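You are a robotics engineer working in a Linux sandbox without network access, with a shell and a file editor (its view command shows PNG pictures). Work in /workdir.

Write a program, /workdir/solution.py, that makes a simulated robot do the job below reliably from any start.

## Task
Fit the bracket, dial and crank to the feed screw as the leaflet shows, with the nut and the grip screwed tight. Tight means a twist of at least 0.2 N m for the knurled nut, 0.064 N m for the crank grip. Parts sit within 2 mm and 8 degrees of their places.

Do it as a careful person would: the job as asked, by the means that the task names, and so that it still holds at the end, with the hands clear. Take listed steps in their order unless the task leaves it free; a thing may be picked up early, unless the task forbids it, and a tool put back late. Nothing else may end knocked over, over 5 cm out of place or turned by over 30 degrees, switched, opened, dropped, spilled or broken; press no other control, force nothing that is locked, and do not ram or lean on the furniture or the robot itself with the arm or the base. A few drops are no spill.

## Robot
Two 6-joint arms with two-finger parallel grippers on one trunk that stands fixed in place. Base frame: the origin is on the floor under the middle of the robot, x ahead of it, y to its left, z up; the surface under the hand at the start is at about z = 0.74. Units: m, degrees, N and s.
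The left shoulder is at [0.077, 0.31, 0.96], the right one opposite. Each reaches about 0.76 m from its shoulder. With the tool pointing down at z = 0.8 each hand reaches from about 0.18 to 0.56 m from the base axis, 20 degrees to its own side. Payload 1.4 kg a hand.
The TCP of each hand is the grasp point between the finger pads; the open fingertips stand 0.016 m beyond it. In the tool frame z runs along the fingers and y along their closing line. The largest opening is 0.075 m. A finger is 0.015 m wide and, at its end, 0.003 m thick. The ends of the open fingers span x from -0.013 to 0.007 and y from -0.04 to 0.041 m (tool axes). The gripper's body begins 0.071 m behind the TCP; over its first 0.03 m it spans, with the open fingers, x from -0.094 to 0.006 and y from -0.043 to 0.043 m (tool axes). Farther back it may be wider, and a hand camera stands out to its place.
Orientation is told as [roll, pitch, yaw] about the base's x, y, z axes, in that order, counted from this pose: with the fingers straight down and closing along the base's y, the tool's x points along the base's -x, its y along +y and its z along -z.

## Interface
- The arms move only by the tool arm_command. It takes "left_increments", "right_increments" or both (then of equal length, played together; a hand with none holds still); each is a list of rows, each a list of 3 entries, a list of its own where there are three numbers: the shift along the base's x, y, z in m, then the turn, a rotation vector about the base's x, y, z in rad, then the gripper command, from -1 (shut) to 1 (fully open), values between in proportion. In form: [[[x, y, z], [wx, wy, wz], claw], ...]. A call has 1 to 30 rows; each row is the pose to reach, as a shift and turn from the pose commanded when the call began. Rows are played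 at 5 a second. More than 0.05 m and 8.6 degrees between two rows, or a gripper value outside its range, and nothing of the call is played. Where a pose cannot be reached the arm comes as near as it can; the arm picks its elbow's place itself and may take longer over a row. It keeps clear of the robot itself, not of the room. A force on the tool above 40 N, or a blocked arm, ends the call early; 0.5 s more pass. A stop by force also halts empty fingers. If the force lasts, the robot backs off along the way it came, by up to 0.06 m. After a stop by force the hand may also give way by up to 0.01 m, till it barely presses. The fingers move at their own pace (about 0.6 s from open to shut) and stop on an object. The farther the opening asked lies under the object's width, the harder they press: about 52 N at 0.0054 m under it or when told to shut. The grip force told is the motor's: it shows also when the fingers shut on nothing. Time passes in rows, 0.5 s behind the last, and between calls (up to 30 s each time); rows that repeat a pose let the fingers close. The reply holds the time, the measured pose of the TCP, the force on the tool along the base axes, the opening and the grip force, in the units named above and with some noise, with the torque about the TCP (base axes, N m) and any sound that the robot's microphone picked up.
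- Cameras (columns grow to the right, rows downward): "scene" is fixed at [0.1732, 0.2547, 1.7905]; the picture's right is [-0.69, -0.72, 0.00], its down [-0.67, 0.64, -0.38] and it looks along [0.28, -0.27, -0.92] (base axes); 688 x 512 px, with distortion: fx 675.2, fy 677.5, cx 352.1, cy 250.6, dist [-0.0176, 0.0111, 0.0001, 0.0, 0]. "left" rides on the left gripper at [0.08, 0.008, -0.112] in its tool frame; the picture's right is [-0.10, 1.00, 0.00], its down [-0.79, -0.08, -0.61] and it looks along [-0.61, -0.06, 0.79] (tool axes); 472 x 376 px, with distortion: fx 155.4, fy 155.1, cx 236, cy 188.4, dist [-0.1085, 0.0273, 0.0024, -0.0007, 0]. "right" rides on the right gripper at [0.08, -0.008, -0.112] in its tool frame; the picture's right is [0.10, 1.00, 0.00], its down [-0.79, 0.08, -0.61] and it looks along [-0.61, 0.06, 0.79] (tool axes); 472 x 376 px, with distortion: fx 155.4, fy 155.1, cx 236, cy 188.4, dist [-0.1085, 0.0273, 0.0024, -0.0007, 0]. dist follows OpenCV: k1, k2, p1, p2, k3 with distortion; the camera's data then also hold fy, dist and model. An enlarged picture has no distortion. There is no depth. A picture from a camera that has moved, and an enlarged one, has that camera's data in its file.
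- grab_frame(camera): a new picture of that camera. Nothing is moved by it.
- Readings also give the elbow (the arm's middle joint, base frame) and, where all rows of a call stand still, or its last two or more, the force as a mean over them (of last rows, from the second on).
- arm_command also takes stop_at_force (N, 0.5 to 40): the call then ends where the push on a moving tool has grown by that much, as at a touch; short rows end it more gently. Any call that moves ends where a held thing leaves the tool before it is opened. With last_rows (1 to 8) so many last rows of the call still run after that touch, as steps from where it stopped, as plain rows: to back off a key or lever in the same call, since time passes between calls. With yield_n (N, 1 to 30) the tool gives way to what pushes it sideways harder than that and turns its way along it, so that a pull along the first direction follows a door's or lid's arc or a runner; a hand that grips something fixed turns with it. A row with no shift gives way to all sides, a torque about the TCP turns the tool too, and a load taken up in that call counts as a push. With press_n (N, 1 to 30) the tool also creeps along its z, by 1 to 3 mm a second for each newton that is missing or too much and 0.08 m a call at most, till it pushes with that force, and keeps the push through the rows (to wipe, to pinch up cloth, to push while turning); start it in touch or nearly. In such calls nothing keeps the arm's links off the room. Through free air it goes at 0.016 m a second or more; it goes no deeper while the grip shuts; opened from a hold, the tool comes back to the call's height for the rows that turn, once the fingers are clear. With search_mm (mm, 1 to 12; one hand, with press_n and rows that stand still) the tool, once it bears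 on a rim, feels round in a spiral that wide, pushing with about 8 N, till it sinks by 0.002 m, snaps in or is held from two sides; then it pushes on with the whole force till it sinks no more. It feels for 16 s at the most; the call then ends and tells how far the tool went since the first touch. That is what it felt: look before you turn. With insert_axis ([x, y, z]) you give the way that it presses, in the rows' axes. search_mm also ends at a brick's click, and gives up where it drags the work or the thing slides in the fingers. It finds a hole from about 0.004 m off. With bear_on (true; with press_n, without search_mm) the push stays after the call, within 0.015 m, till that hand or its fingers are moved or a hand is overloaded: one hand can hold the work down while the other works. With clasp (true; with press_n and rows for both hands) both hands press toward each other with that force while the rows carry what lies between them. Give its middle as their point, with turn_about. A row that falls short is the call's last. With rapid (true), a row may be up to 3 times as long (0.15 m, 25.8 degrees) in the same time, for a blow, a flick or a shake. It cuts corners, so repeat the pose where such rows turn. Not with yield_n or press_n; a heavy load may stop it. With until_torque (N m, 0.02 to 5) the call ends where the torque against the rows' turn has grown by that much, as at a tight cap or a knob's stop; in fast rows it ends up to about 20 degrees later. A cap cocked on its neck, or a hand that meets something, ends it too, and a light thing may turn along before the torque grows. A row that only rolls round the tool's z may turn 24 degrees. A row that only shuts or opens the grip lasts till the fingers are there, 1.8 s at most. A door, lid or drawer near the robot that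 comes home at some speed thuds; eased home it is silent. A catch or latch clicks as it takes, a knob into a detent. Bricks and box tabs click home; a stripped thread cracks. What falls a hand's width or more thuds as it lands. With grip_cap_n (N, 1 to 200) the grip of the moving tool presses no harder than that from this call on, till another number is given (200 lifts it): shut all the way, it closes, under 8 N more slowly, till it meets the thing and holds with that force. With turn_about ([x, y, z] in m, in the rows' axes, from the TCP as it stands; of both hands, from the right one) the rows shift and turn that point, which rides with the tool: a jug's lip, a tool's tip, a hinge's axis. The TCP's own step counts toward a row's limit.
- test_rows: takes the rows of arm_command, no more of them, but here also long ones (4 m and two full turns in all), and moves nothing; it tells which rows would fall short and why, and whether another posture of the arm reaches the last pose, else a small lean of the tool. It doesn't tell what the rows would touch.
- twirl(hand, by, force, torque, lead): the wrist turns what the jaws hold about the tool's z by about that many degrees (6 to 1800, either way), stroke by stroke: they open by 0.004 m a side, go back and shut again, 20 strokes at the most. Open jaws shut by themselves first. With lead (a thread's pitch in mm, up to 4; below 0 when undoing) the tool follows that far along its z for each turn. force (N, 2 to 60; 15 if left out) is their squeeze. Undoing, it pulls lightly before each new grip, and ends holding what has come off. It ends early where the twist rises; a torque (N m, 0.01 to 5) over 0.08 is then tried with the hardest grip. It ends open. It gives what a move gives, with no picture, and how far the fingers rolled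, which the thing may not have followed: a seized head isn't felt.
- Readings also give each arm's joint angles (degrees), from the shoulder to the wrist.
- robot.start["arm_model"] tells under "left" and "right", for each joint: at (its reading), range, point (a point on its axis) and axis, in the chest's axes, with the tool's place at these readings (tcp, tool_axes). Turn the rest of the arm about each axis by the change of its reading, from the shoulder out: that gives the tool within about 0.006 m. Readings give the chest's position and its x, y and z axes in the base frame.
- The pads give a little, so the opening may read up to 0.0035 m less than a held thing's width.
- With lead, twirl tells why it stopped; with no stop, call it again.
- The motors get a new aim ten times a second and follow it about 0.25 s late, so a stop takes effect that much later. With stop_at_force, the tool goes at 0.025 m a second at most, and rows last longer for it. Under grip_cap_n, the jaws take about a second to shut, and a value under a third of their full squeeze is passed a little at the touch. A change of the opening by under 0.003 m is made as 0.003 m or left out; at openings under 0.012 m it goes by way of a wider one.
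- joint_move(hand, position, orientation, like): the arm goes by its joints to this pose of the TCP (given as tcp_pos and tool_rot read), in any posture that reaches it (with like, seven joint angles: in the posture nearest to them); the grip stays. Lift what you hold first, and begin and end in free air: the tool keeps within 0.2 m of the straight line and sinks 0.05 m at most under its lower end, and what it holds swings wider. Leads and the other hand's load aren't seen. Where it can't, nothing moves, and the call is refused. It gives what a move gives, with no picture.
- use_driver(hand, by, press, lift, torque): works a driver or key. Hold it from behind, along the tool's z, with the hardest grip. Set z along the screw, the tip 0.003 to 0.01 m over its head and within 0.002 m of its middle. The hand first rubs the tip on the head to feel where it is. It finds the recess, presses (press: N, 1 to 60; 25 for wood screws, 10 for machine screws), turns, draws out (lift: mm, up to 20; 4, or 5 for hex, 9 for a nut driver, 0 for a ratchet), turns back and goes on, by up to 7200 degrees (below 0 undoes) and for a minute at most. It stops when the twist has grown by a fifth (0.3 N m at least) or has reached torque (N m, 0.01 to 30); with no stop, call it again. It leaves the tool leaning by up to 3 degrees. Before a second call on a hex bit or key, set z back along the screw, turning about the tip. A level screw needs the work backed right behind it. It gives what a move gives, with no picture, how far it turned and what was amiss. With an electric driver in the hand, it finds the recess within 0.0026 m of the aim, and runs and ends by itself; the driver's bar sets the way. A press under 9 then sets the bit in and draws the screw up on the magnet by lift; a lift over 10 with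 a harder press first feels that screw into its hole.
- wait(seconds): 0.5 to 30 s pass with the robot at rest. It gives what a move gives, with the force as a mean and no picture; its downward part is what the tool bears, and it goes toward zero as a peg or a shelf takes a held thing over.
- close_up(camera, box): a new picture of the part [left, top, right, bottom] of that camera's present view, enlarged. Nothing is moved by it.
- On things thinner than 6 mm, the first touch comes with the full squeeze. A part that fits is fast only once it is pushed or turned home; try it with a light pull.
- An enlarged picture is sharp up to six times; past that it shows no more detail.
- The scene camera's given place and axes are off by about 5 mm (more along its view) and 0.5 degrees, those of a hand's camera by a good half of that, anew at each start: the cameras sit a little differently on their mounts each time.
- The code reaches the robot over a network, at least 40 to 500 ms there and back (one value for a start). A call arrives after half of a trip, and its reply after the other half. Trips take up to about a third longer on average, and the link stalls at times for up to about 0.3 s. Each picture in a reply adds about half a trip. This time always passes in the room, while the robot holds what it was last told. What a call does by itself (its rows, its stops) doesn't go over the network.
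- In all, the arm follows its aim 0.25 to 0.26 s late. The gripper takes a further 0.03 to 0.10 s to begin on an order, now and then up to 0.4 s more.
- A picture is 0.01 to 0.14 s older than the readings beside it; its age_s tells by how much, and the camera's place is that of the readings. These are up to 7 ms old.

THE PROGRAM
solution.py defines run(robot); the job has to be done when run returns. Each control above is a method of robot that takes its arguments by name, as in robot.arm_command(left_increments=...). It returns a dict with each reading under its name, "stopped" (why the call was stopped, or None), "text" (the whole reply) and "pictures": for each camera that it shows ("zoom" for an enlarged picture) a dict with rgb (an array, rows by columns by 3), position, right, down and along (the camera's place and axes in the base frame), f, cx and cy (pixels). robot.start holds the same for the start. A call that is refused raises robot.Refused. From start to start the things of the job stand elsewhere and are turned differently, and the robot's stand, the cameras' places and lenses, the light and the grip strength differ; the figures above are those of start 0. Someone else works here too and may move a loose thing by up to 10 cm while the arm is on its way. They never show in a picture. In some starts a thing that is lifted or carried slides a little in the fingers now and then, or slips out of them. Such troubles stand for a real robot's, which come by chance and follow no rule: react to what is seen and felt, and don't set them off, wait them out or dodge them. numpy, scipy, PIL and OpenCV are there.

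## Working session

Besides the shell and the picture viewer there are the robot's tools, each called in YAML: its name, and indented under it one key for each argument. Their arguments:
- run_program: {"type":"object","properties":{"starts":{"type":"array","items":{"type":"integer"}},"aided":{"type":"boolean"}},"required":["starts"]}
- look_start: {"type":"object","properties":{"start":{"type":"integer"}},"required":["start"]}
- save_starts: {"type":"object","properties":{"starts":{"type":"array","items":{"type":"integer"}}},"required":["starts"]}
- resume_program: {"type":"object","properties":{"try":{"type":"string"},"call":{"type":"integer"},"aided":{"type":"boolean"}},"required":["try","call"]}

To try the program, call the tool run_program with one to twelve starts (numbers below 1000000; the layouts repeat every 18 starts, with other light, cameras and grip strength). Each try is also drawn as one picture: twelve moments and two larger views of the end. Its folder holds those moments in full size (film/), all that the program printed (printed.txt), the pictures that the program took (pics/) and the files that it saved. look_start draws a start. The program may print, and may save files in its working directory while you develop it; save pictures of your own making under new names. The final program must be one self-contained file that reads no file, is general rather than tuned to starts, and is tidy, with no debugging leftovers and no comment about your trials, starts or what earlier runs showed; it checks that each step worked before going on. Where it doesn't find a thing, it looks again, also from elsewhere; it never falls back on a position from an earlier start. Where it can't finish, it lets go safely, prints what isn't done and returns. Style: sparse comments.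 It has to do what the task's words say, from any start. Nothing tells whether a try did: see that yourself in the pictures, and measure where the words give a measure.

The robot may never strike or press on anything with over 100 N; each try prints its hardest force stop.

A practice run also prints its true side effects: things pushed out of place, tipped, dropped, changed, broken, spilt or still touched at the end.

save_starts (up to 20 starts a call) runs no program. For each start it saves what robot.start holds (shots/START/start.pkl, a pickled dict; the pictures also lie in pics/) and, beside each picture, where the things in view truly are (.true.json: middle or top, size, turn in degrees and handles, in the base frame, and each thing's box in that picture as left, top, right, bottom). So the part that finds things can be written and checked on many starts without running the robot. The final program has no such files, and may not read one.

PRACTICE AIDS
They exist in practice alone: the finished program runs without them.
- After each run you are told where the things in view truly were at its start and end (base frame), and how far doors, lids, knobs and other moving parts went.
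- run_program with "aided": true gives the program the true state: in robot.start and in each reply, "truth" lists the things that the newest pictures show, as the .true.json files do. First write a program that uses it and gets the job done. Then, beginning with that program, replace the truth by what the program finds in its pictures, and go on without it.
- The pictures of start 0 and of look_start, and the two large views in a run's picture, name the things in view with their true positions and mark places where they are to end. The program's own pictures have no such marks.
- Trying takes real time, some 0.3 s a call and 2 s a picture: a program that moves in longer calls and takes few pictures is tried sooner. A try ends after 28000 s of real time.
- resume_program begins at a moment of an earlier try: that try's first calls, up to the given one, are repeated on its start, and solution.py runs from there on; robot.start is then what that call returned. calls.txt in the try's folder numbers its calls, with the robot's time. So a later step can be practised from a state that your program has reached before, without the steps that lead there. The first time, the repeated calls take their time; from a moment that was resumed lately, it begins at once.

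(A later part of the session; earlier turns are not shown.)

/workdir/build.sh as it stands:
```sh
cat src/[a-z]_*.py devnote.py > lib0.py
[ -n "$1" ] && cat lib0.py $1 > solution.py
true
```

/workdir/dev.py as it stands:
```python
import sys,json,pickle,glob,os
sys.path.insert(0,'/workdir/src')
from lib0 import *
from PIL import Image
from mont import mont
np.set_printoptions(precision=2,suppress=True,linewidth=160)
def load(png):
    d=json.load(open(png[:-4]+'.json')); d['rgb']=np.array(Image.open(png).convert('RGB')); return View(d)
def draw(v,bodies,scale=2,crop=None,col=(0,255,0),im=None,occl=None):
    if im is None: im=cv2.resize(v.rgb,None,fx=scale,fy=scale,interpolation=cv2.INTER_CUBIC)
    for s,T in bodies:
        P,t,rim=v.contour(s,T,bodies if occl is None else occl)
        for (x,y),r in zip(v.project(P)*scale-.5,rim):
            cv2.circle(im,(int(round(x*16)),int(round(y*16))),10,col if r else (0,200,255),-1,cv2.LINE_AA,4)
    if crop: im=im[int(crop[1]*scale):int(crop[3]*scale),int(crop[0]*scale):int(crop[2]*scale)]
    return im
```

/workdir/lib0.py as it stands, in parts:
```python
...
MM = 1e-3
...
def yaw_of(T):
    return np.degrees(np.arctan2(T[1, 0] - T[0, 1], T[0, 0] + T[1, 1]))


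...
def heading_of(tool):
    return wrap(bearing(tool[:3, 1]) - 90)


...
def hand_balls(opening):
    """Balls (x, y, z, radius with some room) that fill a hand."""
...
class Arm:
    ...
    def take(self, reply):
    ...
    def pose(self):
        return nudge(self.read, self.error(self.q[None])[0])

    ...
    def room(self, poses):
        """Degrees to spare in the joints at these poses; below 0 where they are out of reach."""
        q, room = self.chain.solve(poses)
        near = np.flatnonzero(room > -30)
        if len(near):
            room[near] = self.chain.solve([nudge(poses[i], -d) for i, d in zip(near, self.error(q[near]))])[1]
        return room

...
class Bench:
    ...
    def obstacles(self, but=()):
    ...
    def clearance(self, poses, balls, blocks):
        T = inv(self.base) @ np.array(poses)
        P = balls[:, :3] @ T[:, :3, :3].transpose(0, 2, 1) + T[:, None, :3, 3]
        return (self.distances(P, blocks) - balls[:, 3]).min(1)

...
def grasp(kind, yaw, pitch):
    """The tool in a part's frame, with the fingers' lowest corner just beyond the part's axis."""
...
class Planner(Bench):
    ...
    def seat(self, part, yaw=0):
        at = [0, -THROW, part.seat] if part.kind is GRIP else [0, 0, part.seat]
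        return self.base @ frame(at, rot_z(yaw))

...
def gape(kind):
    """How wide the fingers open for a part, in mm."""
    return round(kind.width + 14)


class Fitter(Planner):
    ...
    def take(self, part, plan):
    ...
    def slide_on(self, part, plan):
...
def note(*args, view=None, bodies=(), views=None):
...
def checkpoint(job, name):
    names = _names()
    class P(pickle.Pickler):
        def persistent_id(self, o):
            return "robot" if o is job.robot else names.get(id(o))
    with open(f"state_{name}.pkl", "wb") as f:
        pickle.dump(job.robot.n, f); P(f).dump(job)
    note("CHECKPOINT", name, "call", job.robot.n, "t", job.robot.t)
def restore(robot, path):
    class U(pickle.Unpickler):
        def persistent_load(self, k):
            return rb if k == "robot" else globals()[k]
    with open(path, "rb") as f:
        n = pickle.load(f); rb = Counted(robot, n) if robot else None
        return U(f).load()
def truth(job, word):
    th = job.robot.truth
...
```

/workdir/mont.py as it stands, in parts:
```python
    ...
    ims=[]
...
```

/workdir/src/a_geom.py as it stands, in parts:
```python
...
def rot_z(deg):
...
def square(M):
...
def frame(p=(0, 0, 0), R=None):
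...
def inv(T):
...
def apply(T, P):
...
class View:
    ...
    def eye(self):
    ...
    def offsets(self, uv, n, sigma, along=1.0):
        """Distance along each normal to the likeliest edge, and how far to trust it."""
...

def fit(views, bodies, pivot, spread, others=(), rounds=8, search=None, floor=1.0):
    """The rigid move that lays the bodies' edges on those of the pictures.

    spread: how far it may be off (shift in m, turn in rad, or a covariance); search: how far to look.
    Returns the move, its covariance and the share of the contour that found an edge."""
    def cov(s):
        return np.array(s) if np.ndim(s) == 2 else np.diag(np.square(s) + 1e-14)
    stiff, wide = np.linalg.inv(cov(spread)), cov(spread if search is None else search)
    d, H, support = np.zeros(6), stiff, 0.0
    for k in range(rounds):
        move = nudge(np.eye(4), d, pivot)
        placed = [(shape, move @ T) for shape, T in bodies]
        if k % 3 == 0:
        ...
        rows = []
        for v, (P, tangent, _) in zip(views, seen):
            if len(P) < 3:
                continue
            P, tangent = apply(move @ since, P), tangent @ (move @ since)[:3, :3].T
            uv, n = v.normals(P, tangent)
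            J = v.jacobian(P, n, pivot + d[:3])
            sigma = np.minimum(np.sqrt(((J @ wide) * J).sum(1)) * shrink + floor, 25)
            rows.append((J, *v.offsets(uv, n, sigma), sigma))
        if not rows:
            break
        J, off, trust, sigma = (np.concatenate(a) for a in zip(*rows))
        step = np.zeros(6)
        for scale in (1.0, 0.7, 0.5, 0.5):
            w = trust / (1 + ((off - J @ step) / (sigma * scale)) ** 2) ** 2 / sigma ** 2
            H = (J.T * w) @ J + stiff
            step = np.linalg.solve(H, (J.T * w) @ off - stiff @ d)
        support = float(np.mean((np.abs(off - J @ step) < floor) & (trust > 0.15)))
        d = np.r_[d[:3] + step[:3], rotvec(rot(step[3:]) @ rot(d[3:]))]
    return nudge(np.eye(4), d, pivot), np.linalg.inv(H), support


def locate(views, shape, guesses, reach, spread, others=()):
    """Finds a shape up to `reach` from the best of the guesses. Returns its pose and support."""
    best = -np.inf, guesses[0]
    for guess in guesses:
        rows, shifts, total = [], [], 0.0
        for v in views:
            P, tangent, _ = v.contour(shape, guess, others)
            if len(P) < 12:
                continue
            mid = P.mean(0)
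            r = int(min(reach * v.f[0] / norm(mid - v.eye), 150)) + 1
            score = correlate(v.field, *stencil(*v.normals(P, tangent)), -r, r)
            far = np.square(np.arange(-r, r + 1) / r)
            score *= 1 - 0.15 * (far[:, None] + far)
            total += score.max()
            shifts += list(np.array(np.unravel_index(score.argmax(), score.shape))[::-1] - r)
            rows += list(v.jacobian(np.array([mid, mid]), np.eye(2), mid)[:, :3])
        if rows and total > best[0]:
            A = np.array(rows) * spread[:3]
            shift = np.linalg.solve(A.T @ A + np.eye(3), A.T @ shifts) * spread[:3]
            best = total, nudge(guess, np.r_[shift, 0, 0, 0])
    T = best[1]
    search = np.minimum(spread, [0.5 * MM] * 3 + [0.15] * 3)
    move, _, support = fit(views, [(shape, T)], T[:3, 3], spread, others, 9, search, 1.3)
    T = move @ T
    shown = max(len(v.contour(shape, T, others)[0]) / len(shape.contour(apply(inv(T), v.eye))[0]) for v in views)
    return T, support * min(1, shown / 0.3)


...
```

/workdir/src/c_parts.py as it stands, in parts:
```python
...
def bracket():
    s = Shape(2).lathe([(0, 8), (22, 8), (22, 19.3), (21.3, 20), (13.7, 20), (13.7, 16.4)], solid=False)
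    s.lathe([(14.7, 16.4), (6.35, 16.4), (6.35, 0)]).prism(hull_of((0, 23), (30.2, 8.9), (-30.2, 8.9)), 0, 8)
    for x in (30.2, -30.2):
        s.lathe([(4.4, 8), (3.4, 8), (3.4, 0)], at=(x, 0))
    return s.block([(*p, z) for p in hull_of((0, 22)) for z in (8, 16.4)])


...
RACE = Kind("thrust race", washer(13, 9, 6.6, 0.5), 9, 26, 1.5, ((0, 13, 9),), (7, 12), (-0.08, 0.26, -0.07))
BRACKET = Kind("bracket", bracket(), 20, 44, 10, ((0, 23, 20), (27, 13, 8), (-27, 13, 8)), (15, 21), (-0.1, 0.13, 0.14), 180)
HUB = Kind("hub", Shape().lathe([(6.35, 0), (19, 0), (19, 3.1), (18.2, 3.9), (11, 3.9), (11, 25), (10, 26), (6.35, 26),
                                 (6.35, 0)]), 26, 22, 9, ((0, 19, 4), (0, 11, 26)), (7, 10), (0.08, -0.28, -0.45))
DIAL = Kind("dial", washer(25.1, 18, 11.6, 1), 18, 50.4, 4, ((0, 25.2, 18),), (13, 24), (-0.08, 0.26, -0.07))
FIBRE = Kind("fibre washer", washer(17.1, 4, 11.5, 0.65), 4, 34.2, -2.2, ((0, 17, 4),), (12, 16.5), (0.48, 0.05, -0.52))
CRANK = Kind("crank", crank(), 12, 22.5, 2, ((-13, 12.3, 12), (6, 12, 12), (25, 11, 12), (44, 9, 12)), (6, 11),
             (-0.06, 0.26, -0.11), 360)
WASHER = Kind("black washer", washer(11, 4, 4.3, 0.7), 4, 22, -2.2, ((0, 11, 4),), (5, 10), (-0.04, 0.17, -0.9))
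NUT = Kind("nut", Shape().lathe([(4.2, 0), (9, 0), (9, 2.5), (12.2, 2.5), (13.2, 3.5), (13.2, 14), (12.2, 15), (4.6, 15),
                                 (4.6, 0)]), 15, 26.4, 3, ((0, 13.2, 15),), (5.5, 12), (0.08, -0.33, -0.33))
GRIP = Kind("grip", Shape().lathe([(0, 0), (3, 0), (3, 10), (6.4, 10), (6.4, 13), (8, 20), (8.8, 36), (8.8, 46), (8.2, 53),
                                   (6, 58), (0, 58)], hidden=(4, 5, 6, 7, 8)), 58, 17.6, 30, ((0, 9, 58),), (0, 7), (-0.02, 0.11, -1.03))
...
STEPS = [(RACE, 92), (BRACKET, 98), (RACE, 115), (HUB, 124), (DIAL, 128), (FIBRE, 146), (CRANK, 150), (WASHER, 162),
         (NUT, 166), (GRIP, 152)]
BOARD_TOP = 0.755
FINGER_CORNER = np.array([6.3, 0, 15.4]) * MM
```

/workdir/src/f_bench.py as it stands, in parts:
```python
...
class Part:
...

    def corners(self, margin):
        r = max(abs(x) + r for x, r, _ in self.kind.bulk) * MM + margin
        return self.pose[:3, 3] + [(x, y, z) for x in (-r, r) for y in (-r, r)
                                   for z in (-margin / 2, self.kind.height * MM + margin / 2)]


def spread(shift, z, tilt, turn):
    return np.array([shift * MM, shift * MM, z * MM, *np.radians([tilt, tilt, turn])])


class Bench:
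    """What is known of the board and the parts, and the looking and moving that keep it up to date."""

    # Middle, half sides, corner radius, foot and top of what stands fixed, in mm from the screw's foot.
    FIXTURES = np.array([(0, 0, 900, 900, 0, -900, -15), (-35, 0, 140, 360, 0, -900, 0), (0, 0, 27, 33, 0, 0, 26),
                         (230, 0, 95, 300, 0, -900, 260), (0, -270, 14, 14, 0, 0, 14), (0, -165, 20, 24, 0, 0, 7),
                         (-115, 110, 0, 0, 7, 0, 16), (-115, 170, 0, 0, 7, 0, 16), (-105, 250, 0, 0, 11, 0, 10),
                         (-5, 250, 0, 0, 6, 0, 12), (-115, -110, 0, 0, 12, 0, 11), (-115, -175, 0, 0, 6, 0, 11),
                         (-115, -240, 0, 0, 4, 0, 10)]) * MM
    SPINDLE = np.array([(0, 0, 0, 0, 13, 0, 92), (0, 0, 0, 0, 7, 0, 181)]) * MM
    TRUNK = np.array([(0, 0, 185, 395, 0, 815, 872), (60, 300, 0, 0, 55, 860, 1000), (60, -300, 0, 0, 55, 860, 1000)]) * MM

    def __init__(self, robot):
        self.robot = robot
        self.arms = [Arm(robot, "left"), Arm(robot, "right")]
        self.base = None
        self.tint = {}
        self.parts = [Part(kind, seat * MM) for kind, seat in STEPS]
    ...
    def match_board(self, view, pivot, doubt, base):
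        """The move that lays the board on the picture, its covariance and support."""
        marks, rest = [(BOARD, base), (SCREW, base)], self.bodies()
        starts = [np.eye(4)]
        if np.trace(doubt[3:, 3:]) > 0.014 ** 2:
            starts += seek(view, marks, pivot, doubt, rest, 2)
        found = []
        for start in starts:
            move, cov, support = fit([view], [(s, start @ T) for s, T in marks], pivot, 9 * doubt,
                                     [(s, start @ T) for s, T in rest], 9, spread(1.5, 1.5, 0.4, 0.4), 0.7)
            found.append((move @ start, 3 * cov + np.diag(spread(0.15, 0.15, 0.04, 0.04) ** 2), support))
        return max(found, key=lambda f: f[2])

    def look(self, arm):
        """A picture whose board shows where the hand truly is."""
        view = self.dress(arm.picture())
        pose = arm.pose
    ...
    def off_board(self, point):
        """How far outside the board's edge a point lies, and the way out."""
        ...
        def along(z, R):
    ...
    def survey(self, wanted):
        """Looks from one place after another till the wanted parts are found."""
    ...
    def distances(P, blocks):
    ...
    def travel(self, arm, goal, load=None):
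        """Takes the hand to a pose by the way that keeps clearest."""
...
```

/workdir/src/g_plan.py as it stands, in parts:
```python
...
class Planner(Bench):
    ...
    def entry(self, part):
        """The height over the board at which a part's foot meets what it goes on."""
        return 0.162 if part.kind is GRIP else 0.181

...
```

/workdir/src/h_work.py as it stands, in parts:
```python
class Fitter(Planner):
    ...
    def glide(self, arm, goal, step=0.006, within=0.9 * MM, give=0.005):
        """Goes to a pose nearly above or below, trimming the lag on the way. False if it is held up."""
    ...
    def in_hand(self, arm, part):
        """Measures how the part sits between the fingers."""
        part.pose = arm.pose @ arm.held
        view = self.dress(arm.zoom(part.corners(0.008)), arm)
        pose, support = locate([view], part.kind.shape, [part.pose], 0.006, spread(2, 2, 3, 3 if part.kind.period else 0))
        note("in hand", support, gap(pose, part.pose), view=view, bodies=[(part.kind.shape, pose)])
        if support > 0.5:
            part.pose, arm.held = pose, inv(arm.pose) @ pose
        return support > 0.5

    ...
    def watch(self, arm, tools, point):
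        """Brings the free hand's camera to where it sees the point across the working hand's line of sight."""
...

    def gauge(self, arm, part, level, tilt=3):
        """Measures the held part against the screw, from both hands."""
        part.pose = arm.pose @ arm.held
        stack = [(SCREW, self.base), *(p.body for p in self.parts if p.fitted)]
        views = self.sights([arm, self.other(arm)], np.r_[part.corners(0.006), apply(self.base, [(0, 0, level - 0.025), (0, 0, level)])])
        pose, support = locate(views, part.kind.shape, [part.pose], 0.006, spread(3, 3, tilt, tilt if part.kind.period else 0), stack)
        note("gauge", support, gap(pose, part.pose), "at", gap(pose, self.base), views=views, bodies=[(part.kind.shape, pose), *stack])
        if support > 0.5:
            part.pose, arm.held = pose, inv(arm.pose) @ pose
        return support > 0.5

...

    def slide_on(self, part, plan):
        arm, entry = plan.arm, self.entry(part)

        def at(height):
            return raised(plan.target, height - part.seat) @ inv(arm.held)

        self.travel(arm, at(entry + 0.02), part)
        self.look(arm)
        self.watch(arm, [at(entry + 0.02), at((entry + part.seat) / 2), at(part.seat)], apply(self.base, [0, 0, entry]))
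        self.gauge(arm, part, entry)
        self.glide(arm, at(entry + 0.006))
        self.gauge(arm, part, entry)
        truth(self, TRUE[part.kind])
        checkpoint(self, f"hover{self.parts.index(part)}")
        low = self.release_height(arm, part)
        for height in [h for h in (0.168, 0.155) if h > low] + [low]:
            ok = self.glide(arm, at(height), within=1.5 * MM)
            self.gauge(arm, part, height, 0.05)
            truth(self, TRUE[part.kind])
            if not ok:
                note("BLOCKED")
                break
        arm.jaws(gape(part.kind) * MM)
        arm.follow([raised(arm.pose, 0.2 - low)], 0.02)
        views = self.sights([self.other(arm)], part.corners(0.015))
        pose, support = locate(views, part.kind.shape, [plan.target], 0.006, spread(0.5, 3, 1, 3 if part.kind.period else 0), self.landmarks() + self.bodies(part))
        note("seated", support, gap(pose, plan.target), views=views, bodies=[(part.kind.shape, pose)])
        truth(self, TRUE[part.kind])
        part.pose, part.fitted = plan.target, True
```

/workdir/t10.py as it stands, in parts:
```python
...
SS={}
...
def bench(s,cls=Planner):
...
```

```bash
cd /workdir && d=$(ls -d runs/* | tail -1) && echo $d && cat $d/notes.txt | grep -v "glide\|travel\|look \|CHECK" | cut -d' ' -f2- | cut -c1-150
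```

```text
runs/015_start18
===== thrust race
measure thrust race (0.509 0.886) [-114.8 108.9 6.0] 0.127 0.907 #2
moved [0.3 -1.5 -1.0 0.1 0.0 -0.0]
in hand 0.826 [-0.2 -0.0 -0.5 -0.0 0.1 0.0] #3
width 25.1 23.1 [0.4 -0.9 0.2 -0.1 -0.1 0.0]
in hand 0.891 [0.8 -0.5 0.1 -0.2 0.1 -0.0] #4
grasp miss [0.9 0.1 -0.4 0.3 0.1 -0.5]
watch (90 0.240 0.080 45 35) 1.450
  sight 0.377 [0.9 -0.5 0.2]
  sight 0.712 [0.9 0.9 0.7]
gauge 0.912 [-0.7 0.2 -1.1 0.1 0.0 -0.0] at [-4.3 2.2 201.2 0.7 0.8 0.2] #7 #8
  sight 0.382 [1.5 0.3 0.8]
  sight 0.805 [1.0 1.0 0.6]
gauge 0.899 [-0.5 -0.8 -0.8 0.0 0.2 -0.0] at [2.6 -2.0 188.6 -0.5 -0.5 1.2] #9 #10
   TRUE thrust race [2.0 -2.0 193.0] foot/top [188.0 198.0] tilt 1 yaw -89.0
  sight 0.526 [1.6 -0.4 0.2]
  sight 0.687 [0.8 0.6 0.8]
gauge 0.826 [0.0 0.6 0.2 -0.0 0.0 -0.0] at [0.4 -0.4 168.4 -0.1 -0.1 1.1] #11 #12
   TRUE thrust race [0.0 -1.0 173.0] foot/top [168.0 178.0] tilt 0 yaw -89.0
  sight 0.426 [0.6 0.3 0.5]
  sight 0.585 [0.7 0.1 -0.4]
gauge 0.641 [-0.7 0.4 -0.3 -0.0 0.0 0.0] at [-0.6 0.9 155.6 0.1 -0.2 0.7] #13 #14
   TRUE thrust race [0.0 0.0 160.0] foot/top [155.0 165.0] tilt 0 yaw -89.0
  sight 0.479 [0.7 -1.1 0.2]
  sight 0.721 [1.0 -0.6 1.2]
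gauge 0.857 [0.8 0.4 -0.7 0.0 0.0 -0.0] at [0.1 -0.5 92.5 0.1 0.1 0.8] #15 #16
   TRUE thrust race [0.0 -1.0 97.0] foot/top [93.0 102.0] tilt 0 yaw -89.0
  sight 0.831 [1.0 -0.4 1.0]
seated 0.876 [0.2 -0.2 -0.7 -0.3 -0.0 -0.0] #17
   TRUE thrust race [0.0 -1.0 96.0] foot/top [92.0 101.0] tilt 0 yaw -89.0
===== bracket
measure bracket (0.818 0.402) [-40.6 126.0 0.0] 0.051 140.4 #19
moved [-0.4 -0.6 0.3 -0.1 -0.0 -0.1]
in hand 0.751 [1.2 -0.1 -0.2 -0.2 0.1 -0.9] #20
width 43.7 26.0 [0.7 -0.6 -0.4 0.1 0.1 -0.1]
in hand 0.842 [0.3 0.2 0.2 0.2 0.1 0.6] #21
grasp miss [-0.6 0.3 0.5 -0.1 0.3 0.3]
watch (-90 0.240 0.080 45 0) 1.487
  sight 0.871 [1.7 0.3 -0.2]
  sight 0.675 [-0.0 -0.7 -0.1]
gauge 0.818 [-2.1 -0.4 0.0 -0.3 0.0 -0.3] at [-6.5 2.7 201.4 -0.2 1.7 90.5] #24 #25
  sight 0.829 [1.0 0.7 -1.0]
  sight 0.584 [0.1 -0.4 0.1]
gauge 0.812 [0.4 -1.0 1.0 0.0 0.0 -0.4] at [0.7 -0.2 188.1 0.5 -0.3 89.8] #26 #27
   TRUE screw bracket [1.0 -1.0 198.0] foot/top [187.0 209.0] tilt 1 yaw 90.0
  sight 0.654 [1.5 0.1 -0.4]
  sight 0.408 [0.2 -0.2 0.2]
gauge 0.774 [0.4 0.0 -0.3 0.0 -0.0 -0.0] at [-0.4 -0.7 167.0 0.2 0.2 90.2] #28 #29
   TRUE screw bracket [0.0 -1.0 177.0] foot/top [167.0 188.0] tilt 1 yaw 91.0
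  sight 0.598 [1.1 0.5 -1.0]
  sight 0.245 [0.2 0.2 -0.7]
gauge 0.802 [0.4 -0.7 0.5 0.0 -0.0 0.0] at [0.8 -0.6 156.4 0.0 0.1 90.0] #30 #31
   TRUE screw bracket [1.0 -1.0 166.0] foot/top [156.0 176.0] tilt 1 yaw 90.0
  sight 0.853 [1.3 1.2 0.1]
  sight 0.290 [1.6 0.8 -0.8]
gauge 0.587 [-0.7 -2.6 -0.0 -0.0 0.0 0.0] at [1.7 -1.7 100.8 -0.5 -0.4 89.9] #32 #33
   TRUE screw bracket [3.0 0.0 111.0] foot/top [101.0 122.0] tilt 1 yaw 90.0
  sight 0.826 [0.4 0.4 0.4]
seated 0.813 [0.5 -0.3 2.4 -0.1 -0.1 0.9] #34
   TRUE screw bracket [0.0 0.0 111.0] foot/top [101.0 121.0] tilt 0 yaw 90.0
===== thrust race
measure thrust race (0.527 0.845) [-114.6 170.0 6.7] 0.104 0.907 #36
moved [0.5 -0.4 -0.2 -0.0 0.1 0.0]
in hand 0.881 [-1.5 0.4 0.6 0.2 0.4 -0.0] #37
width 25.1 25.3 [0.3 -0.3 0.0 0.1 -0.0 -0.0]
in hand 0.917 [0.8 -0.6 1.1 0.2 -0.1 0.0] #38
grasp miss [-2.0 -0.0 -0.0 -0.1 -0.4 0.1]
watch (-90 0.240 0.080 45 0) 1.494
  sight 0.388 [0.8 0.5 0.5]
  sight 0.696 [0.4 -0.5 0.1]
gauge 0.808 [-0.1 0.1 -1.2 -0.0 0.1 0.0] at [-2.7 -2.5 203.4 0.0 0.9 -19.8] #41 #42
  sight 0.525 [1.2 1.1 0.0]
  sight 0.764 [0.3 -0.2 0.3]
gauge 0.791 [0.4 -0.1 0.5 -0.0 -0.1 0.0] at [0.0 0.3 187.8 0.1 -0.2 -19.0] #43 #44
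   TRUE thrust race [0.0 0.0 96.0] foot/top [92.0 101.0] tilt 0 yaw -89.0
   TRUE thrust race [0.0 0.0 192.0] foot/top [188.0 197.0] tilt 0 yaw -109.0
  sight 0.546 [0.7 0.1 0.2]
  sight 0.654 [0.2 0.2 0.4]
gauge 0.828 [0.3 0.5 0.3 -0.0 -0.0 0.0] at [0.5 0.7 169.5 0.0 -0.0 -19.0] #45 #46
   TRUE thrust race [0.0 0.0 96.0] foot/top [92.0 101.0] tilt 0 yaw -89.0
   TRUE thrust race [0.0 0.0 174.0] foot/top [169.0 179.0] tilt 0 yaw -109.0
  sight 0.398 [0.2 -0.8 -1.0]
  sight 0.287 [0.5 -0.1 2.0]
gauge 0.714 [-0.0 0.4 1.8 -0.0 -0.0 0.0] at [0.3 0.6 156.3 0.1 0.0 -19.1] #47 #48
   TRUE thrust race [0.0 0.0 96.0] foot/top [92.0 101.0] tilt 0 yaw -89.0
   TRUE thrust race [0.0 0.0 159.0] foot/top [155.0 164.0] tilt 0 yaw -109.0
  sight 0.118 [1.0 -1.0 0.3]
  sight 0.143 [3.3 0.5 1.7]
gauge 0.619 [1.3 -0.1 -1.1 -0.0 0.0 0.0] at [5.6 2.6 120.8 0.8 -1.1 -19.0] #49 #50
   TRUE thrust race [4.0 2.0 97.0] foot/top [92.0 103.0] tilt 3 yaw -90.0
   TRUE thrust race [5.0 2.0 127.0] foot/top [122.0 132.0] tilt 2 yaw -109.0
BLOCKED
  sight 0.851 [1.2 -0.8 -0.3]
seated 0.645 [-0.2 -0.2 1.3 0.4 -0.0 0.0] #51
   TRUE thrust race [0.0 0.0 96.0] foot/top [92.0 101.0] tilt 0 yaw -90.0
   TRUE thrust race [0.0 0.0 121.0] foot/top [117.0 126.0] tilt 0 yaw -111.0
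===== hub
measure hub (0.842 0.275) [-114.7 323.4 0.9] 0.079 0.907 #53
moved [0.7 -1.3 0.9 -0.1 0.0 0.0]
in hand 0.785 [-1.5 -0.7 0.3 0.1 -0.1 0.0] #54
width 21.3 25.1 [0.6 1.3 -0.1 0.1 -0.0 -0.1]
in hand 0.831 [2.2 0.1 0.1 -0.1 0.0 -0.0] #55
grasp miss [0.6 -0.1 -0.7 -0.2 -0.1 -0.1]
watch (-90 0.240 0.080 45 -35) 1.450
  sight 0.405 [0.5 0.2 0.3]
  sight 0.591 [0.1 -0.4 0.5]
gauge 0.762 [0.9 0.9 -0.4 -0.0 0.0 0.0] at [-2.6 -1.1 203.4 -0.4 0.2 -30.0] #58 #59
  sight 0.322 [0.7 -0.6 -0.1]
  sight 0.641 [-0.0 -0.1 0.6]
gauge 0.608 [0.1 0.8 0.3 -0.9 -0.1 -0.0] at [0.5 1.0 187.6 -0.8 -0.1 -29.0] #60 #61
   TRUE dial hub [0.0 1.0 200.0] foot/top [187.0 214.0] tilt 0 yaw -37.0
  sight 0.292 [1.1 -1.1 0.1]
  sight 0.460 [-0.1 0.5 1.1]
gauge 0.652 [-0.3 0.2 0.1 0.0 0.0 0.0] at [-0.6 -0.1 167.9 -0.0 -0.1 -29.0] #62 #63
   TRUE dial hub [0.0 0.0 181.0] foot/top [167.0 195.0] tilt 1 yaw -37.0
  sight 0.276 [1.4 -1.3 0.3]
  sight 0.181 [-0.1 0.7 0.8]
gauge 0.452 [0.5 0.2 0.2 0.0 0.0 -0.0] at [0.7 -0.1 155.3 -0.3 0.3 -29.1] #64 #65
   TRUE dial hub [0.0 -1.0 168.0] foot/top [155.0 182.0] tilt 1 yaw -37.0
  sight 0.113 [1.4 -1.1 1.0]
  sight 0.105 [0.9 -0.2 0.9]
gauge 0.633 [1.4 -1.0 0.1 0.0 -0.0 0.0] at [1.8 -0.9 126.1 -0.0 0.1 -29.0] #66 #67
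   TRUE dial hub [1.0 0.0 139.0] foot/top [126.0 153.0] tilt 1 yaw -37.0
  sight 0.518 [1.4 -1.0 -0.0]
seated 0.908 [0.2 0.4 2.1 0.4 0.1 -0.0] #68
   TRUE dial hub [0.0 0.0 139.0] foot/top [126.0 152.0] tilt 0 yaw -37.0
===== dial
measure dial (0.869 0.285) [60.7 295.6 0.2] 0.196 0.907 #70
moved [-0.4 1.0 0.2 -0.1 0.1 0.0]
in hand 0.834 [0.8 -1.6 0.6 0.1 0.1 0.0] #71
width 49.4 24.4 [0.2 -0.1 0.0 -0.1 -0.0 -0.1]
in hand 0.808 [-1.1 1.3 -0.1 0.2 0.0 -0.0] #72
grasp miss [2.0 0.3 -1.7 -0.2 0.6 0.3]
watch (90 0.240 0.080 45 35) 1.450
  sight 0.444 [0.4 -0.7 0.5]
  sight 0.497 [0.5 0.3 0.5]
gauge 0.822 [0.2 -0.3 -2.0 -0.3 0.3 -0.0] at [-2.0 3.8 199.4 0.4 1.4 -29.5] #75 #76
  sight 0.416 [0.0 -2.2 1.9]
  sight 0.427 [0.9 0.5 0.4]
gauge 0.672 [1.4 1.0 -2.1 0.6 0.3 -0.0] at [2.9 -0.3 185.8 0.2 -0.0 -29.0] #77 #78
   TRUE graduated dial [2.0 -1.0 195.0] foot/top [186.0 204.0] tilt 1 yaw -114.0
  sight 0.135 [2.4 1.9 1.2]
  sight 0.194 [0.8 0.2 0.9]
gauge 0.657 [-1.3 -1.6 2.2 -0.0 0.0 0.0] at [-1.4 -1.2 171.4 0.1 -0.0 -29.0] #79 #80
   TRUE graduated dial [0.0 1.0 178.0] foot/top [169.0 188.0] tilt 1 yaw -114.0
  sight 0.064 [-1.3 -1.7 1.2]
  sight 0.000 [0.0 0.0 0.0]
gauge 0.794 [-0.1 -0.1 -0.0 -0.0 0.0 0.0] at [-0.3 -0.9 154.5 -0.1 -0.2 -28.9] #81 #82
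   TRUE graduated dial [0.0 0.0 163.0] foot/top [153.0 172.0] tilt 1 yaw -114.0
  sight 0.308 [1.1 -0.4 0.5]
  sight 0.080 [1.6 -0.4 0.9]
gauge 0.607 [0.4 0.1 -0.7 0.0 0.0 0.0] at [2.3 -1.8 130.2 -0.4 -0.8 -29.2] #83 #84
   TRUE graduated dial [2.0 -1.0 139.0] foot/top [130.0 148.0] tilt 0 yaw -115.0
  sight 0.771 [1.5 -0.1 0.4]
seated 0.740 [0.5 -0.7 1.7 -0.2 0.1 0.0] #85
   TRUE graduated dial [1.0 -1.0 139.0] foot/top [130.0 148.0] tilt 0 yaw -115.0
===== fibre washer
measure fibre washer (0.308 0.765) [-113.9 -110.0 6.6] 0.005 0.907 #87
moved [1.0 -0.7 -0.4 -0.0 -0.0 0.0]
in hand 0.635 [0.6 -0.9 -0.1 0.0 -0.0 0.0] #88
width 33.1 21.9 [-0.6 0.0 -0.4 0.1 0.0 0.0]
in hand 0.800 [-1.4 0.6 -0.4 -0.1 0.5 -0.0] #89
grasp miss [-0.5 0.2 -0.3 -0.1 0.3 -0.2]
watch (-90 0.240 0.080 45 0) 1.517
  sight 0.410 [1.3 0.6 0.5]
  sight 0.455 [-0.1 0.3 0.1]
gauge 0.722 [-1.2 -0.5 -1.1 -0.1 0.1 0.0] at [-2.3 -4.4 201.1 -0.3 0.4 9.9] #92 #93
  sight 0.489 [1.7 0.7 0.2]
  sight 0.438 [0.3 -0.1 0.1]
gauge 0.735 [0.5 0.1 0.4 -0.0 -0.2 0.0] at [0.1 0.8 187.8 -0.1 -0.2 11.0] #94 #95
   TRUE fibre washer [1.0 0.0 190.0] foot/top [188.0 192.0] tilt 0 yaw -79.0
  sight 0.407 [2.3 -0.5 0.5]
  sight 0.206 [0.7 -0.7 2.2]
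gauge 0.567 [0.2 0.9 0.0 0.0 -0.0 0.0] at [0.1 0.9 168.7 -0.1 -0.0 10.8] #96 #97
   TRUE fibre washer [1.0 0.0 171.0] foot/top [169.0 173.0] tilt 0 yaw -79.0
  sight 0.285 [2.1 -0.9 0.7]
  sight 0.000 [0.0 0.0 0.0]
gauge 0.572 [-0.0 0.1 0.1 0.0 -0.0 -0.0] at [-1.0 0.4 154.6 -0.0 0.1 10.9] #98 #99
   TRUE fibre washer [0.0 0.0 157.0] foot/top [155.0 159.0] tilt 0 yaw -79.0
  sight 0.190 [2.4 -2.1 0.9]
  sight 0.000 [0.0 0.0 0.0]
gauge 0.536 [1.1 -1.2 1.2 -0.0 0.0 -0.0] at [3.9 0.1 152.6 0.5 -0.6 11.0] #100 #101
   TRUE fibre washer [3.0 1.0 154.0] foot/top [152.0 156.0] tilt 0 yaw -79.0
  sight 0.324 [0.5 0.2 0.5]
seated 0.895 [-0.3 -0.4 2.1 0.2 0.3 -0.0] #102
   TRUE fibre washer [0.0 -1.0 150.0] foot/top [148.0 152.0] tilt 0 yaw -80.0
```

```bash
cd /workdir && python - <<'EOF'
s=open('src/c_parts.py').read()
a=s.index("STEPS = ");b=s.index("BOARD_TOP")
s=s[:a]+"""STEPS = [(RACE, 92), (BRACKET, 101), (RACE, 117), (HUB, 126), (DIAL, 130), (FIBRE, 148), (CRANK, 152), (WASHER, 164),
         (NUT, 168), (GRIP, 154)]
"""+s[b:]
s=s.replace("(13.7, 20), (13.7, 16.4)]","(13.7, 20), (13.7, 16)]").replace("[(14.7, 16.4), (6.35, 16.4)","[(14.7, 16), (6.35, 16)").replace("(8, 16.4)]","(8, 16)]")
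open('src/c_parts.py','w').write(s)
s=open('src/g_plan.py').read()
s=s.replace("0.162 if","0.164 if")
open('src/g_plan.py','w').write(s)
EOF
grep CHECK runs/015_start18/notes.txt | tail -2
cat > show.sh <<'EOF'
d=${D:-$(ls -d runs/* | tail -1)}; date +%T; echo $d; grep -v "${1:-glide\|travel\|look \|sight}" $d/notes.txt | cut -d' ' -f2- | cut -c1-${W:-150} | tail -${N:-80}
EOF
cat > e11.py <<'EOF'
def run(robot):
    b=restore(robot,'/workdir/runs/015_start18/state_done5.pkl')
    for p,(k,s) in zip(b.parts,STEPS):
        p.seat=s*MM
        if p.fitted: p.pose[2,3]=BOARD_TOP+p.seat
    for i,p in list(enumerate(b.parts))[6:8]:
        note('=====',p.kind.name)
        plan=b.plan_now=b.plan(p,p.pose)
        note(plan.arm.side,yaw_of(plan.target),heading_of(plan.target@plan.grasp))
        b.take(p,plan)
        b.slide_on(p,plan)
        checkpoint(b,f'done{i}')
    p=b.parts[8]
    plan=b.plan_now=b.plan(p,p.pose)
    b.take(p,plan)
    checkpoint(b,'nut')
EOF
sh build.sh e11.py && python -c "import solution"
```

```text
12s CHECKPOINT hover5 call 352 t 441.9
13s CHECKPOINT done5 call 372 t 460.8
```

resume_program:
  try: "015_start18"
  call: 372
  aided: true

```text
start 18: the program crashed; ended at 520 s after 48 calls; force stops 0; side effects: none; picture: runs/016_start18/film.png
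truly, at the start (base frame, m): thrust race middle [0.365, 0.025, 0.766], turned -90.0 degrees; thrust race middle [0.365, 0.085, 0.766], turned -90.0 degrees; screw bracket middle [0.44, 0.041, 0.765], turned 139.0 degrees; dial hub middle [0.365, 0.239, 0.768], turned -8.0 degrees; graduated dial middle [0.541, 0.21, 0.764], turned -85.0 degrees; fibre washer middle [0.365, -0.195, 0.764], turned -90.0 degrees; crank arm middle [0.48, -0.249, 0.768], turned -90.0 degrees; black washer middle [0.365, -0.26, 0.764], turned -90.0 degrees; knurled nut middle [0.556, -0.176, 0.763], turned -171.0 degrees; crank grip middle [0.48, -0.355, 0.788], turned -90.0 degrees; feed screw middle [0.48, -0.085, 0.845], turned -90.0 degrees; feed screw board middle [0.445, -0.085, 0.758], turned -90.0 degrees
truly, at the end (base frame, m): thrust race middle [0.48, -0.085, 0.851], turned -90.0 degrees; thrust race middle [0.48, -0.085, 0.876], turned -110.0 degrees; screw bracket middle [0.48, -0.085, 0.866], turned 89.0 degrees; dial hub middle [0.481, -0.086, 0.894], turned -37.0 degrees; graduated dial middle [0.481, -0.086, 0.894], turned -115.0 degrees; fibre washer middle [0.48, -0.086, 0.905], turned -80.0 degrees; crank arm middle [0.481, -0.099, 0.913], turned -90.0 degrees; black washer middle [0.365, -0.26, 0.764], turned -90.0 degrees; knurled nut middle [0.556, -0.176, 0.763], turned -171.0 degrees; crank grip middle [0.48, -0.355, 0.788], turned -90.0 degrees; feed screw middle [0.48, -0.085, 0.845], turned -90.0 degrees; feed screw board middle [0.445, -0.085, 0.758], turned -90.0 degrees; leaflet middle [0.728, -0.051, 0.873], turned -90.0 degrees
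Traceback (most recent call last):
  File "solution.py", line 1410, in run
    note(plan.arm.side,yaw_of(plan.target),heading_of(plan.target@plan.grasp))
         ^^^^^^^^
AttributeError: 'NoneType' object has no attribute 'arm'
```

```bash
cd /workdir && sh show.sh
```

```text
22:01:10
runs/016_start18
===== crank
right -89.1 90.9
measure crank (0.539 0.912) [-1.5 -153.2 7.1] 0.036 -89.0 #2
moved [-1.7 -3.7 0.1 -0.0 0.0 0.1]
in hand 0.513 [0.4 0.5 0.2 -0.0 -1.4 -0.9] #3
width 23.2 25.4 [-0.3 -1.0 0.0 0.1 0.2 -0.2]
in hand 0.663 [0.2 -0.3 0.3 -0.1 1.0 -0.2] #4
grasp miss [-0.8 -0.1 -0.4 0.8 0.3 0.5]
watch (-90 0.240 0.080 45 0) 1.520
gauge 0.817 [0.4 -2.6 -0.1 -0.3 2.1 0.0] at [1.2 1.5 205.9 -0.8 1.1 -89.4] #7 #8
gauge 0.849 [0.1 0.0 -0.5 -0.1 0.1 0.2] at [1.4 0.7 187.2 0.4 -0.2 -89.8] #9 #10
   TRUE crank arm [2.0 -13.0 193.0] foot/top [186.0 200.0] tilt 2 yaw -90.0
CHECKPOINT hover6 call 402 t 503.7
gauge 0.734 [-0.6 1.8 0.3 -0.0 -0.0 0.0] at [-0.5 1.8 168.8 0.1 -0.1 -90.0] #11 #12
   TRUE crank arm [0.0 -13.0 174.0] foot/top [168.0 181.0] tilt 2 yaw -90.0
gauge 0.705 [0.8 0.8 0.2 0.0 -0.0 -0.0] at [0.3 1.0 154.8 -0.2 0.1 -90.2] #13 #14
   TRUE crank arm [0.0 -13.0 161.0] foot/top [154.0 167.0] tilt 2 yaw -90.0
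gauge 0.617 [-0.1 0.1 -1.2 0.0 -0.0 -0.0] at [0.1 0.7 152.6 -0.2 0.3 -90.2] #15 #16
   TRUE crank arm [0.0 -14.0 160.0] foot/top [153.0 166.0] tilt 2 yaw -90.0
seated 0.733 [0.2 0.3 1.0 1.9 1.0 -3.4] #17
   TRUE crank arm [1.0 -14.0 158.0] foot/top [149.0 167.0] tilt 4 yaw -90.0
CHECKPOINT done6 call 420 t 519.2
===== black washer
```

```bash
cd /workdir && ls runs/015_start18/pics/*.png | wc -l; ls -l --time-style=full-iso runs/015_start18/ | awk '{print $7,$9}' | sort | cut -c1-8,19- | tr '\n' ' '; d=runs/016_start18/dbg && python mont.py /tmp/m.png 3 0.6 $d/002.jpg $d/004.jpg $d/009.jpg $d/010.jpg $d/015.jpg $d/017.jpg; nproc; ps aux --sort=-%cpu | head -5 | cut -c1-200
```

```text
103
  00:00:00 calls.txt 00:00:00 film.png 21:41:28 solution.py 21:41:28 printed.txt 21:42:48 state_hover0.pkl 21:43:28 state_done0.pkl 21:44:08 state_hover1.pkl 21:45:04 state_done1.pkl 21:45:44 state_hover2.pkl 21:46:33 state_done2.pkl 21:47:13 state_hover3.pkl 21:47:50 state_done3.pkl 21:48:38 state_hover4.pkl 21:49:24 state_done4.pkl 21:50:07 state_hover5.pkl 21:50:51 pics 21:50:51 dbg 21:50:51 notes.txt 21:50:51 state_done5.pkl 21:51:02 film 2
USER       PID %CPU %MEM    VSZ   RSS TTY      STAT START   TIME COMMAND
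root         1  0.4  0.3  65004 13008 ?        S<Ll 20:18   0:25 /process_api --firecracker-init --addr 0.0.0.0:2024 --max-ws-buffer-size 32768 --block-local-connections --log-vsock-port 5002 --contro
root      3195  0.1  0.0      0     0 ?        I    21:59   0:00 [kdamond.0]
root      1076  0.0  0.0      0     0 ?        I    20:29   0:02 [kworker/0:2-mm_percpu_wq]
```

View /tmp/m.png

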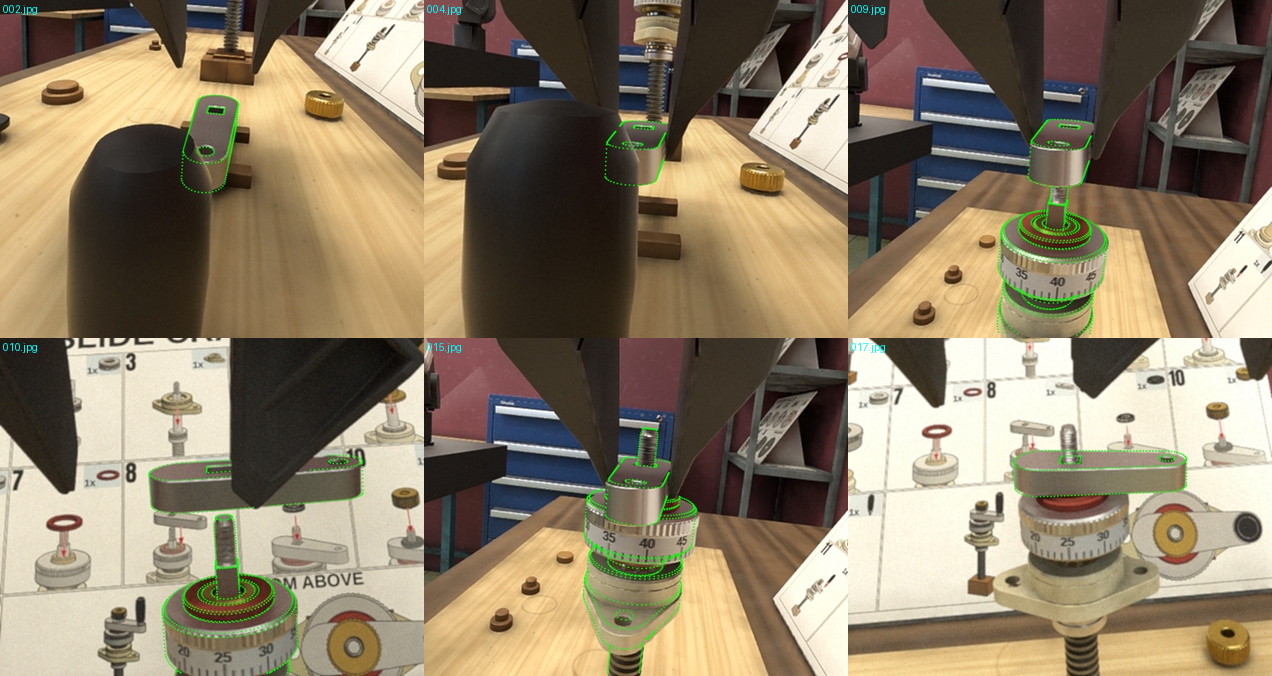

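```bash
cd /workdir && cat > t13.py <<'EOF'
from t10 import *
for s in (1,8,0,9,15,3,5,10):
    b=bench(s)
    for p in b.parts[:8]: p.pose=b.seat(p,-90);p.fitted=True
    out=[]
    for p in b.parts[8:]:
        blocks=b.obstacles(b.parts)
        for arm in b.arms:
            o=f'{p.kind.name[0]}{arm.side[0]}'
            for pitch in (20,30,45,60,75,90):
                hs=np.arange(-180,181,5)
                T=[b.seat(p)@grasp(p.kind,h,pitch) for h in hs]
                ok=(arm.room(T)>4)&(b.clearance(T,hand_balls(40),blocks)>.005)
                runs=np.split(hs[ok],np.flatnonzero(np.diff(hs[ok])>5)+1);r=max(runs,key=len)
                o+=f' {r[0]}:{r[-1]}' if len(r) else ' -'
            out.append(o)
    print(SS[s],' | '.join(out))
a=b.arms[0];print(np.degrees(a.chain.low),np.degrees(a.chain.high))
EOF
python t13.py
```

```text
(0.48, 0.115) nl -105:55 -105:55 -105:55 -100:55 -95:50 -80:35 | nr - - 5:85 -10:100 -20:110 -20:110 | gl -90:35 -100:45 -105:45 -105:45 -100:45 -90:30 | gr - - -10:95 -20:105 -25:110 -20:105
(0.48, 0.015) nl -65:0 -100:30 -105:40 -105:40 -105:35 -95:25 | nr - -15:90 -30:105 -35:105 -35:105 -25:100 | gl - -75:0 -100:25 -105:30 -110:30 -100:25 | gr 5:65 -30:95 -40:105 -40:105 -40:105 -30:95
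(0.48, -0.085) nl - - -95:10 -105:20 -110:25 -105:20 | nr -45:100 -50:105 -50:105 -50:105 -45:100 -30:85 | gl - - -80:-15 -100:10 -110:15 -110:20 | gr -55:100 -55:100 -55:100 -55:100 -50:95 -35:80
(0.53, 0.115) nl -60:15 -85:45 -95:50 -95:50 -95:50 -80:40 | nr - - 20:60 -5:90 -15:100 -25:105 | gl - -75:20 -90:40 -95:45 -95:45 -90:35 | gr - - 5:70 -15:90 -25:100 -25:105
(0.53, 0.015) nl - -60:0 -90:25 -95:35 -100:35 -95:30 | nr - - -20:85 -30:95 -35:100 -30:95 | gl - - -80:10 -95:25 -100:30 -100:30 | gr - 0:60 -30:90 -35:95 -40:100 -35:90
(0.53, -0.085) nl - - -75:-5 -90:15 -100:20 -105:25 | nr - -35:80 -45:95 -45:95 -45:95 -35:85 | gl - - - -85:0 -100:15 -110:25 | gr -10:50 -45:85 -50:90 -55:95 -50:90 -40:80
(0.58, 0.015) nl - - -70:10 -85:30 -90:35 -95:35 | nr - - 0:65 -20:85 -30:95 -35:95 | gl - - -55:-10 -80:15 -90:25 -95:30 | gr - - -15:70 -30:85 -35:90 -35:90
(0.58, -0.085) nl - - - -75:5 -90:20 -100:30 | nr - 15:30 -30:75 -40:85 -45:90 -40:85 | gl - - - -65:-15 -85:5 -95:15 | gr - -5:40 -40:75 -45:85 -50:85 -45:80
[-148.  -88.    2.  -88.    2. -118.] [173. 118. 175.  88. 178. 118.]
```

```bash
cd /workdir && python - <<'EOF'
s=open('src/a_geom.py').read()
s=s.replace("""def fit(views, bodies, pivot, spread, others=(), rounds=8, search=None, floor=1.0):""","""def fit(views, bodies, pivot, spread, others=(), rounds=8, search=None, floor=1.0, worth=np.inf):""")
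s=s.replace("""search: how far to look.
""","""search: how far to look;
    worth: how many independent points a picture counts for at most.
""")
s=s.replace("""            rows.append((J, *v.offsets(uv, n, sigma), sigma))""","""            rows.append((J, *v.offsets(uv, n, sigma), sigma, np.full(len(P), min(1, worth / len(P)))))""")
s=s.replace("J, off, trust, sigma = (np","J, off, trust, sigma, share = (np").replace("w = trust / (1 +","w = share * trust / (1 +")
s=s.replace("""    search = np.minimum(spread, [0.5 * MM] * 3 + [0.15] * 3)
    move, _, support = fit(views, [(shape, T)], T[:3, 3], spread, others, 9, search, 1.3)""","""    search = np.minimum(spread, [0.5 * MM] * 3 + [0.15] * 3)
    cov = np.diag(np.square(spread) + 1e-14)
    if hinge is not None:
        cov[3:, 3:] += np.outer(hinge, hinge)
        search[3:] = np.maximum(search[3:], np.minimum(np.abs(hinge), 0.15))
    move, _, support = fit(views, [(shape, T)], T[:3, 3], cov, others, 9, search, 1.3, 40)""")
s=s.replace('''def locate(views, shape, guesses, reach, spread, others=()):
    """Finds a shape up to `reach` from the best of the guesses. Returns its pose and support."""''','''def locate(views, shape, guesses, reach, spread, others=(), hinge=None):
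    """Finds a shape up to `reach` from the best of the guesses. Returns its pose and support.

    hinge: a turn, as a rotation vector, that it may have made beyond the spread."""''')
open('src/a_geom.py','w').write(s)

s=open('src/f_bench.py').read()
a=s.index("    def corners(");b=s.index("def spread(")
s=s[:a]+'''    def corners(self, margin):
        P = apply(self.pose, self.kind.shape.edges[::7, 0])
        return np.concatenate([P + d * margin for d in np.r_[np.eye(3), -np.eye(3)]])


'''+s[b:]
s=s.replace('''        found = []
        for z in (-15, 0, 4 if kind is GRIP else 7):
            guesses = along(z, np.eye(3))
            far = self.off_board(guesses[0][:3, 3])[0]
            if far > 0 if z < 0 else far < 0.006:
                found.append(locate([view], kind.shape, guesses, reach, spread(8, 0.5, 0.2, turn), others))
''','''        found = []
        for z in (-15, 0, 4 if kind is GRIP else 7):
            guesses = along(z, np.eye(3))
            far = self.off_board(guesses[0][:3, 3])[0]
            if far > 0 if z < 0 else far < 0.006:
                T, support = locate([view], kind.shape, guesses, reach, spread(8, 0.3, 0.2, turn), others)
                on_holder = self.distances(apply(inv(self.base), T[:3, 3]), self.HOLDERS) < 0.004
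                if on_holder == (z > 0):
                    found.append((T, support))
''')
a=s.index("    FIXTURES = ");b=s.index("    SPINDLE = ")
s=s[:a]+'''    HOLDERS = np.array([(0, -270, 14, 14, 0, 0, 14), (0, -165, 20, 24, 0, 0, 7), (-115, 110, 0, 0, 9, 0, 16),
                        (-115, 170, 0, 0, 9, 0, 16), (-105, 250, 0, 0, 11, 0, 10), (-5, 250, 0, 0, 6, 0, 12),
                        (-115, -110, 0, 0, 13, 0, 11), (-115, -175, 0, 0, 7, 0, 11), (-115, -240, 0, 0, 4, 0, 10)]) * MM
    FIXTURES = np.r_[HOLDERS, np.array([(0, 0, 900, 900, 0, -900, -15), (-35, 0, 140, 360, 0, -900, 0),
                                        (0, 0, 27, 33, 0, 0, 26), (230, 0, 95, 300, 0, -900, 260)]) * MM]
'''+s[b:]
open('src/f_bench.py','w').write(s)

s=open('src/h_work.py').read()
s=s.replace("""spread(2, 2, 3, 3 if part.kind.period else 0))
        note("in hand\"""","""spread(2, 2, 0.3, 0.3), hinge=arm.pose[:3, 1] * 0.05)
        note("in hand\"""")
s=s.replace("def gauge(self, arm, part, level, tilt=3):","def gauge(self, arm, part, level, pivots=0.05):")
s=s.replace("spread(3, 3, tilt, tilt if part.kind.period else 0), stack)","spread(3, 3, 0.2, 0.2), stack,\n                               arm.pose[:3, 1] * pivots)")
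s=s.replace("self.gauge(arm, part, height, 0.05)","self.gauge(arm, part, height, 0)")
s=s.replace("""        for height in [h for h in (0.168, 0.155) if h > low] + [low]:
            ok = self.glide(arm, at(height), within=1.5 * MM)
            self.gauge(arm, part, height, 0)
""","""        for height in [h for h in (0.168,) if h > low + 0.01] + [low]:
            ok = self.glide(arm, at(height), within=1.5 * MM)
            self.gauge(arm, part, height, 0)
""")
s=s.replace('''    def slide_on(self''','''    def sweep(self, arm, part, pitch):
        """The longest run of headings from which the hand can hold a part on its thread."""
        headings = np.arange(-130, 131, 5)
        ease = self.ease(arm, [self.seat(part) @ grasp(part.kind, h, pitch) for h in headings], 0.02, gape(part.kind),
                         self.obstacles([p for p in self.parts if p.fitted or p is part]))
        good = headings[ease > 1]
        return max(np.split(good, np.flatnonzero(np.diff(good) > 5) + 1), key=len)

    def slide_on(self''')
open('src/h_work.py','w').write(s)
EOF
grep CHECK runs/016_start18/notes.txt | tail -1
cat > e12.py <<'EOF'
def run(robot):
    b=restore(robot,'/workdir/runs/016_start18/state_done6.pkl')
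    p=b.parts[7];p.pose=None
    b.survey([p])
    plan=b.plan_now=b.plan(p,p.pose)
    b.take(p,plan)
    b.slide_on(p,plan)
    checkpoint(b,'done7')
    p=b.parts[8]
    plan=b.plan_now=b.plan(p,p.pose)
    b.take(p,plan)
    arm=plan.arm;pitch=np.degrees(np.arccos(-plan.grasp[2,2]))
    hs=b.sweep(arm,p,pitch);note('sweep',hs[0],hs[-1],pitch)
    def at(z,h): return b.base@frame([0,0,z],rot_z(h-heading_of(inv(arm.held))))@inv(arm.held)
    b.travel(arm,at(.2,hs[-1]),p);b.look(arm)
    b.watch(arm,[at(.18,h) for h in hs[::-4]],apply(b.base,[0,0,.181]))
    b.gauge(arm,p,.181)
    b.glide(arm,at(.186,hs[-1]))
    b.gauge(arm,p,.181);truth(b,'nut')
    checkpoint(b,'nuthover')
    for z in (.182,.178,.175):
        ok=b.glide(arm,at(z,hs[-1]));b.gauge(arm,p,.181,0);truth(b,'nut');note(ok,arm.force/1e3)
    checkpoint(b,'nutdown')
EOF
sh build.sh e12.py && python -c "import solution"
```

```text
3s CHECKPOINT done6 call 420 t 519.2
```

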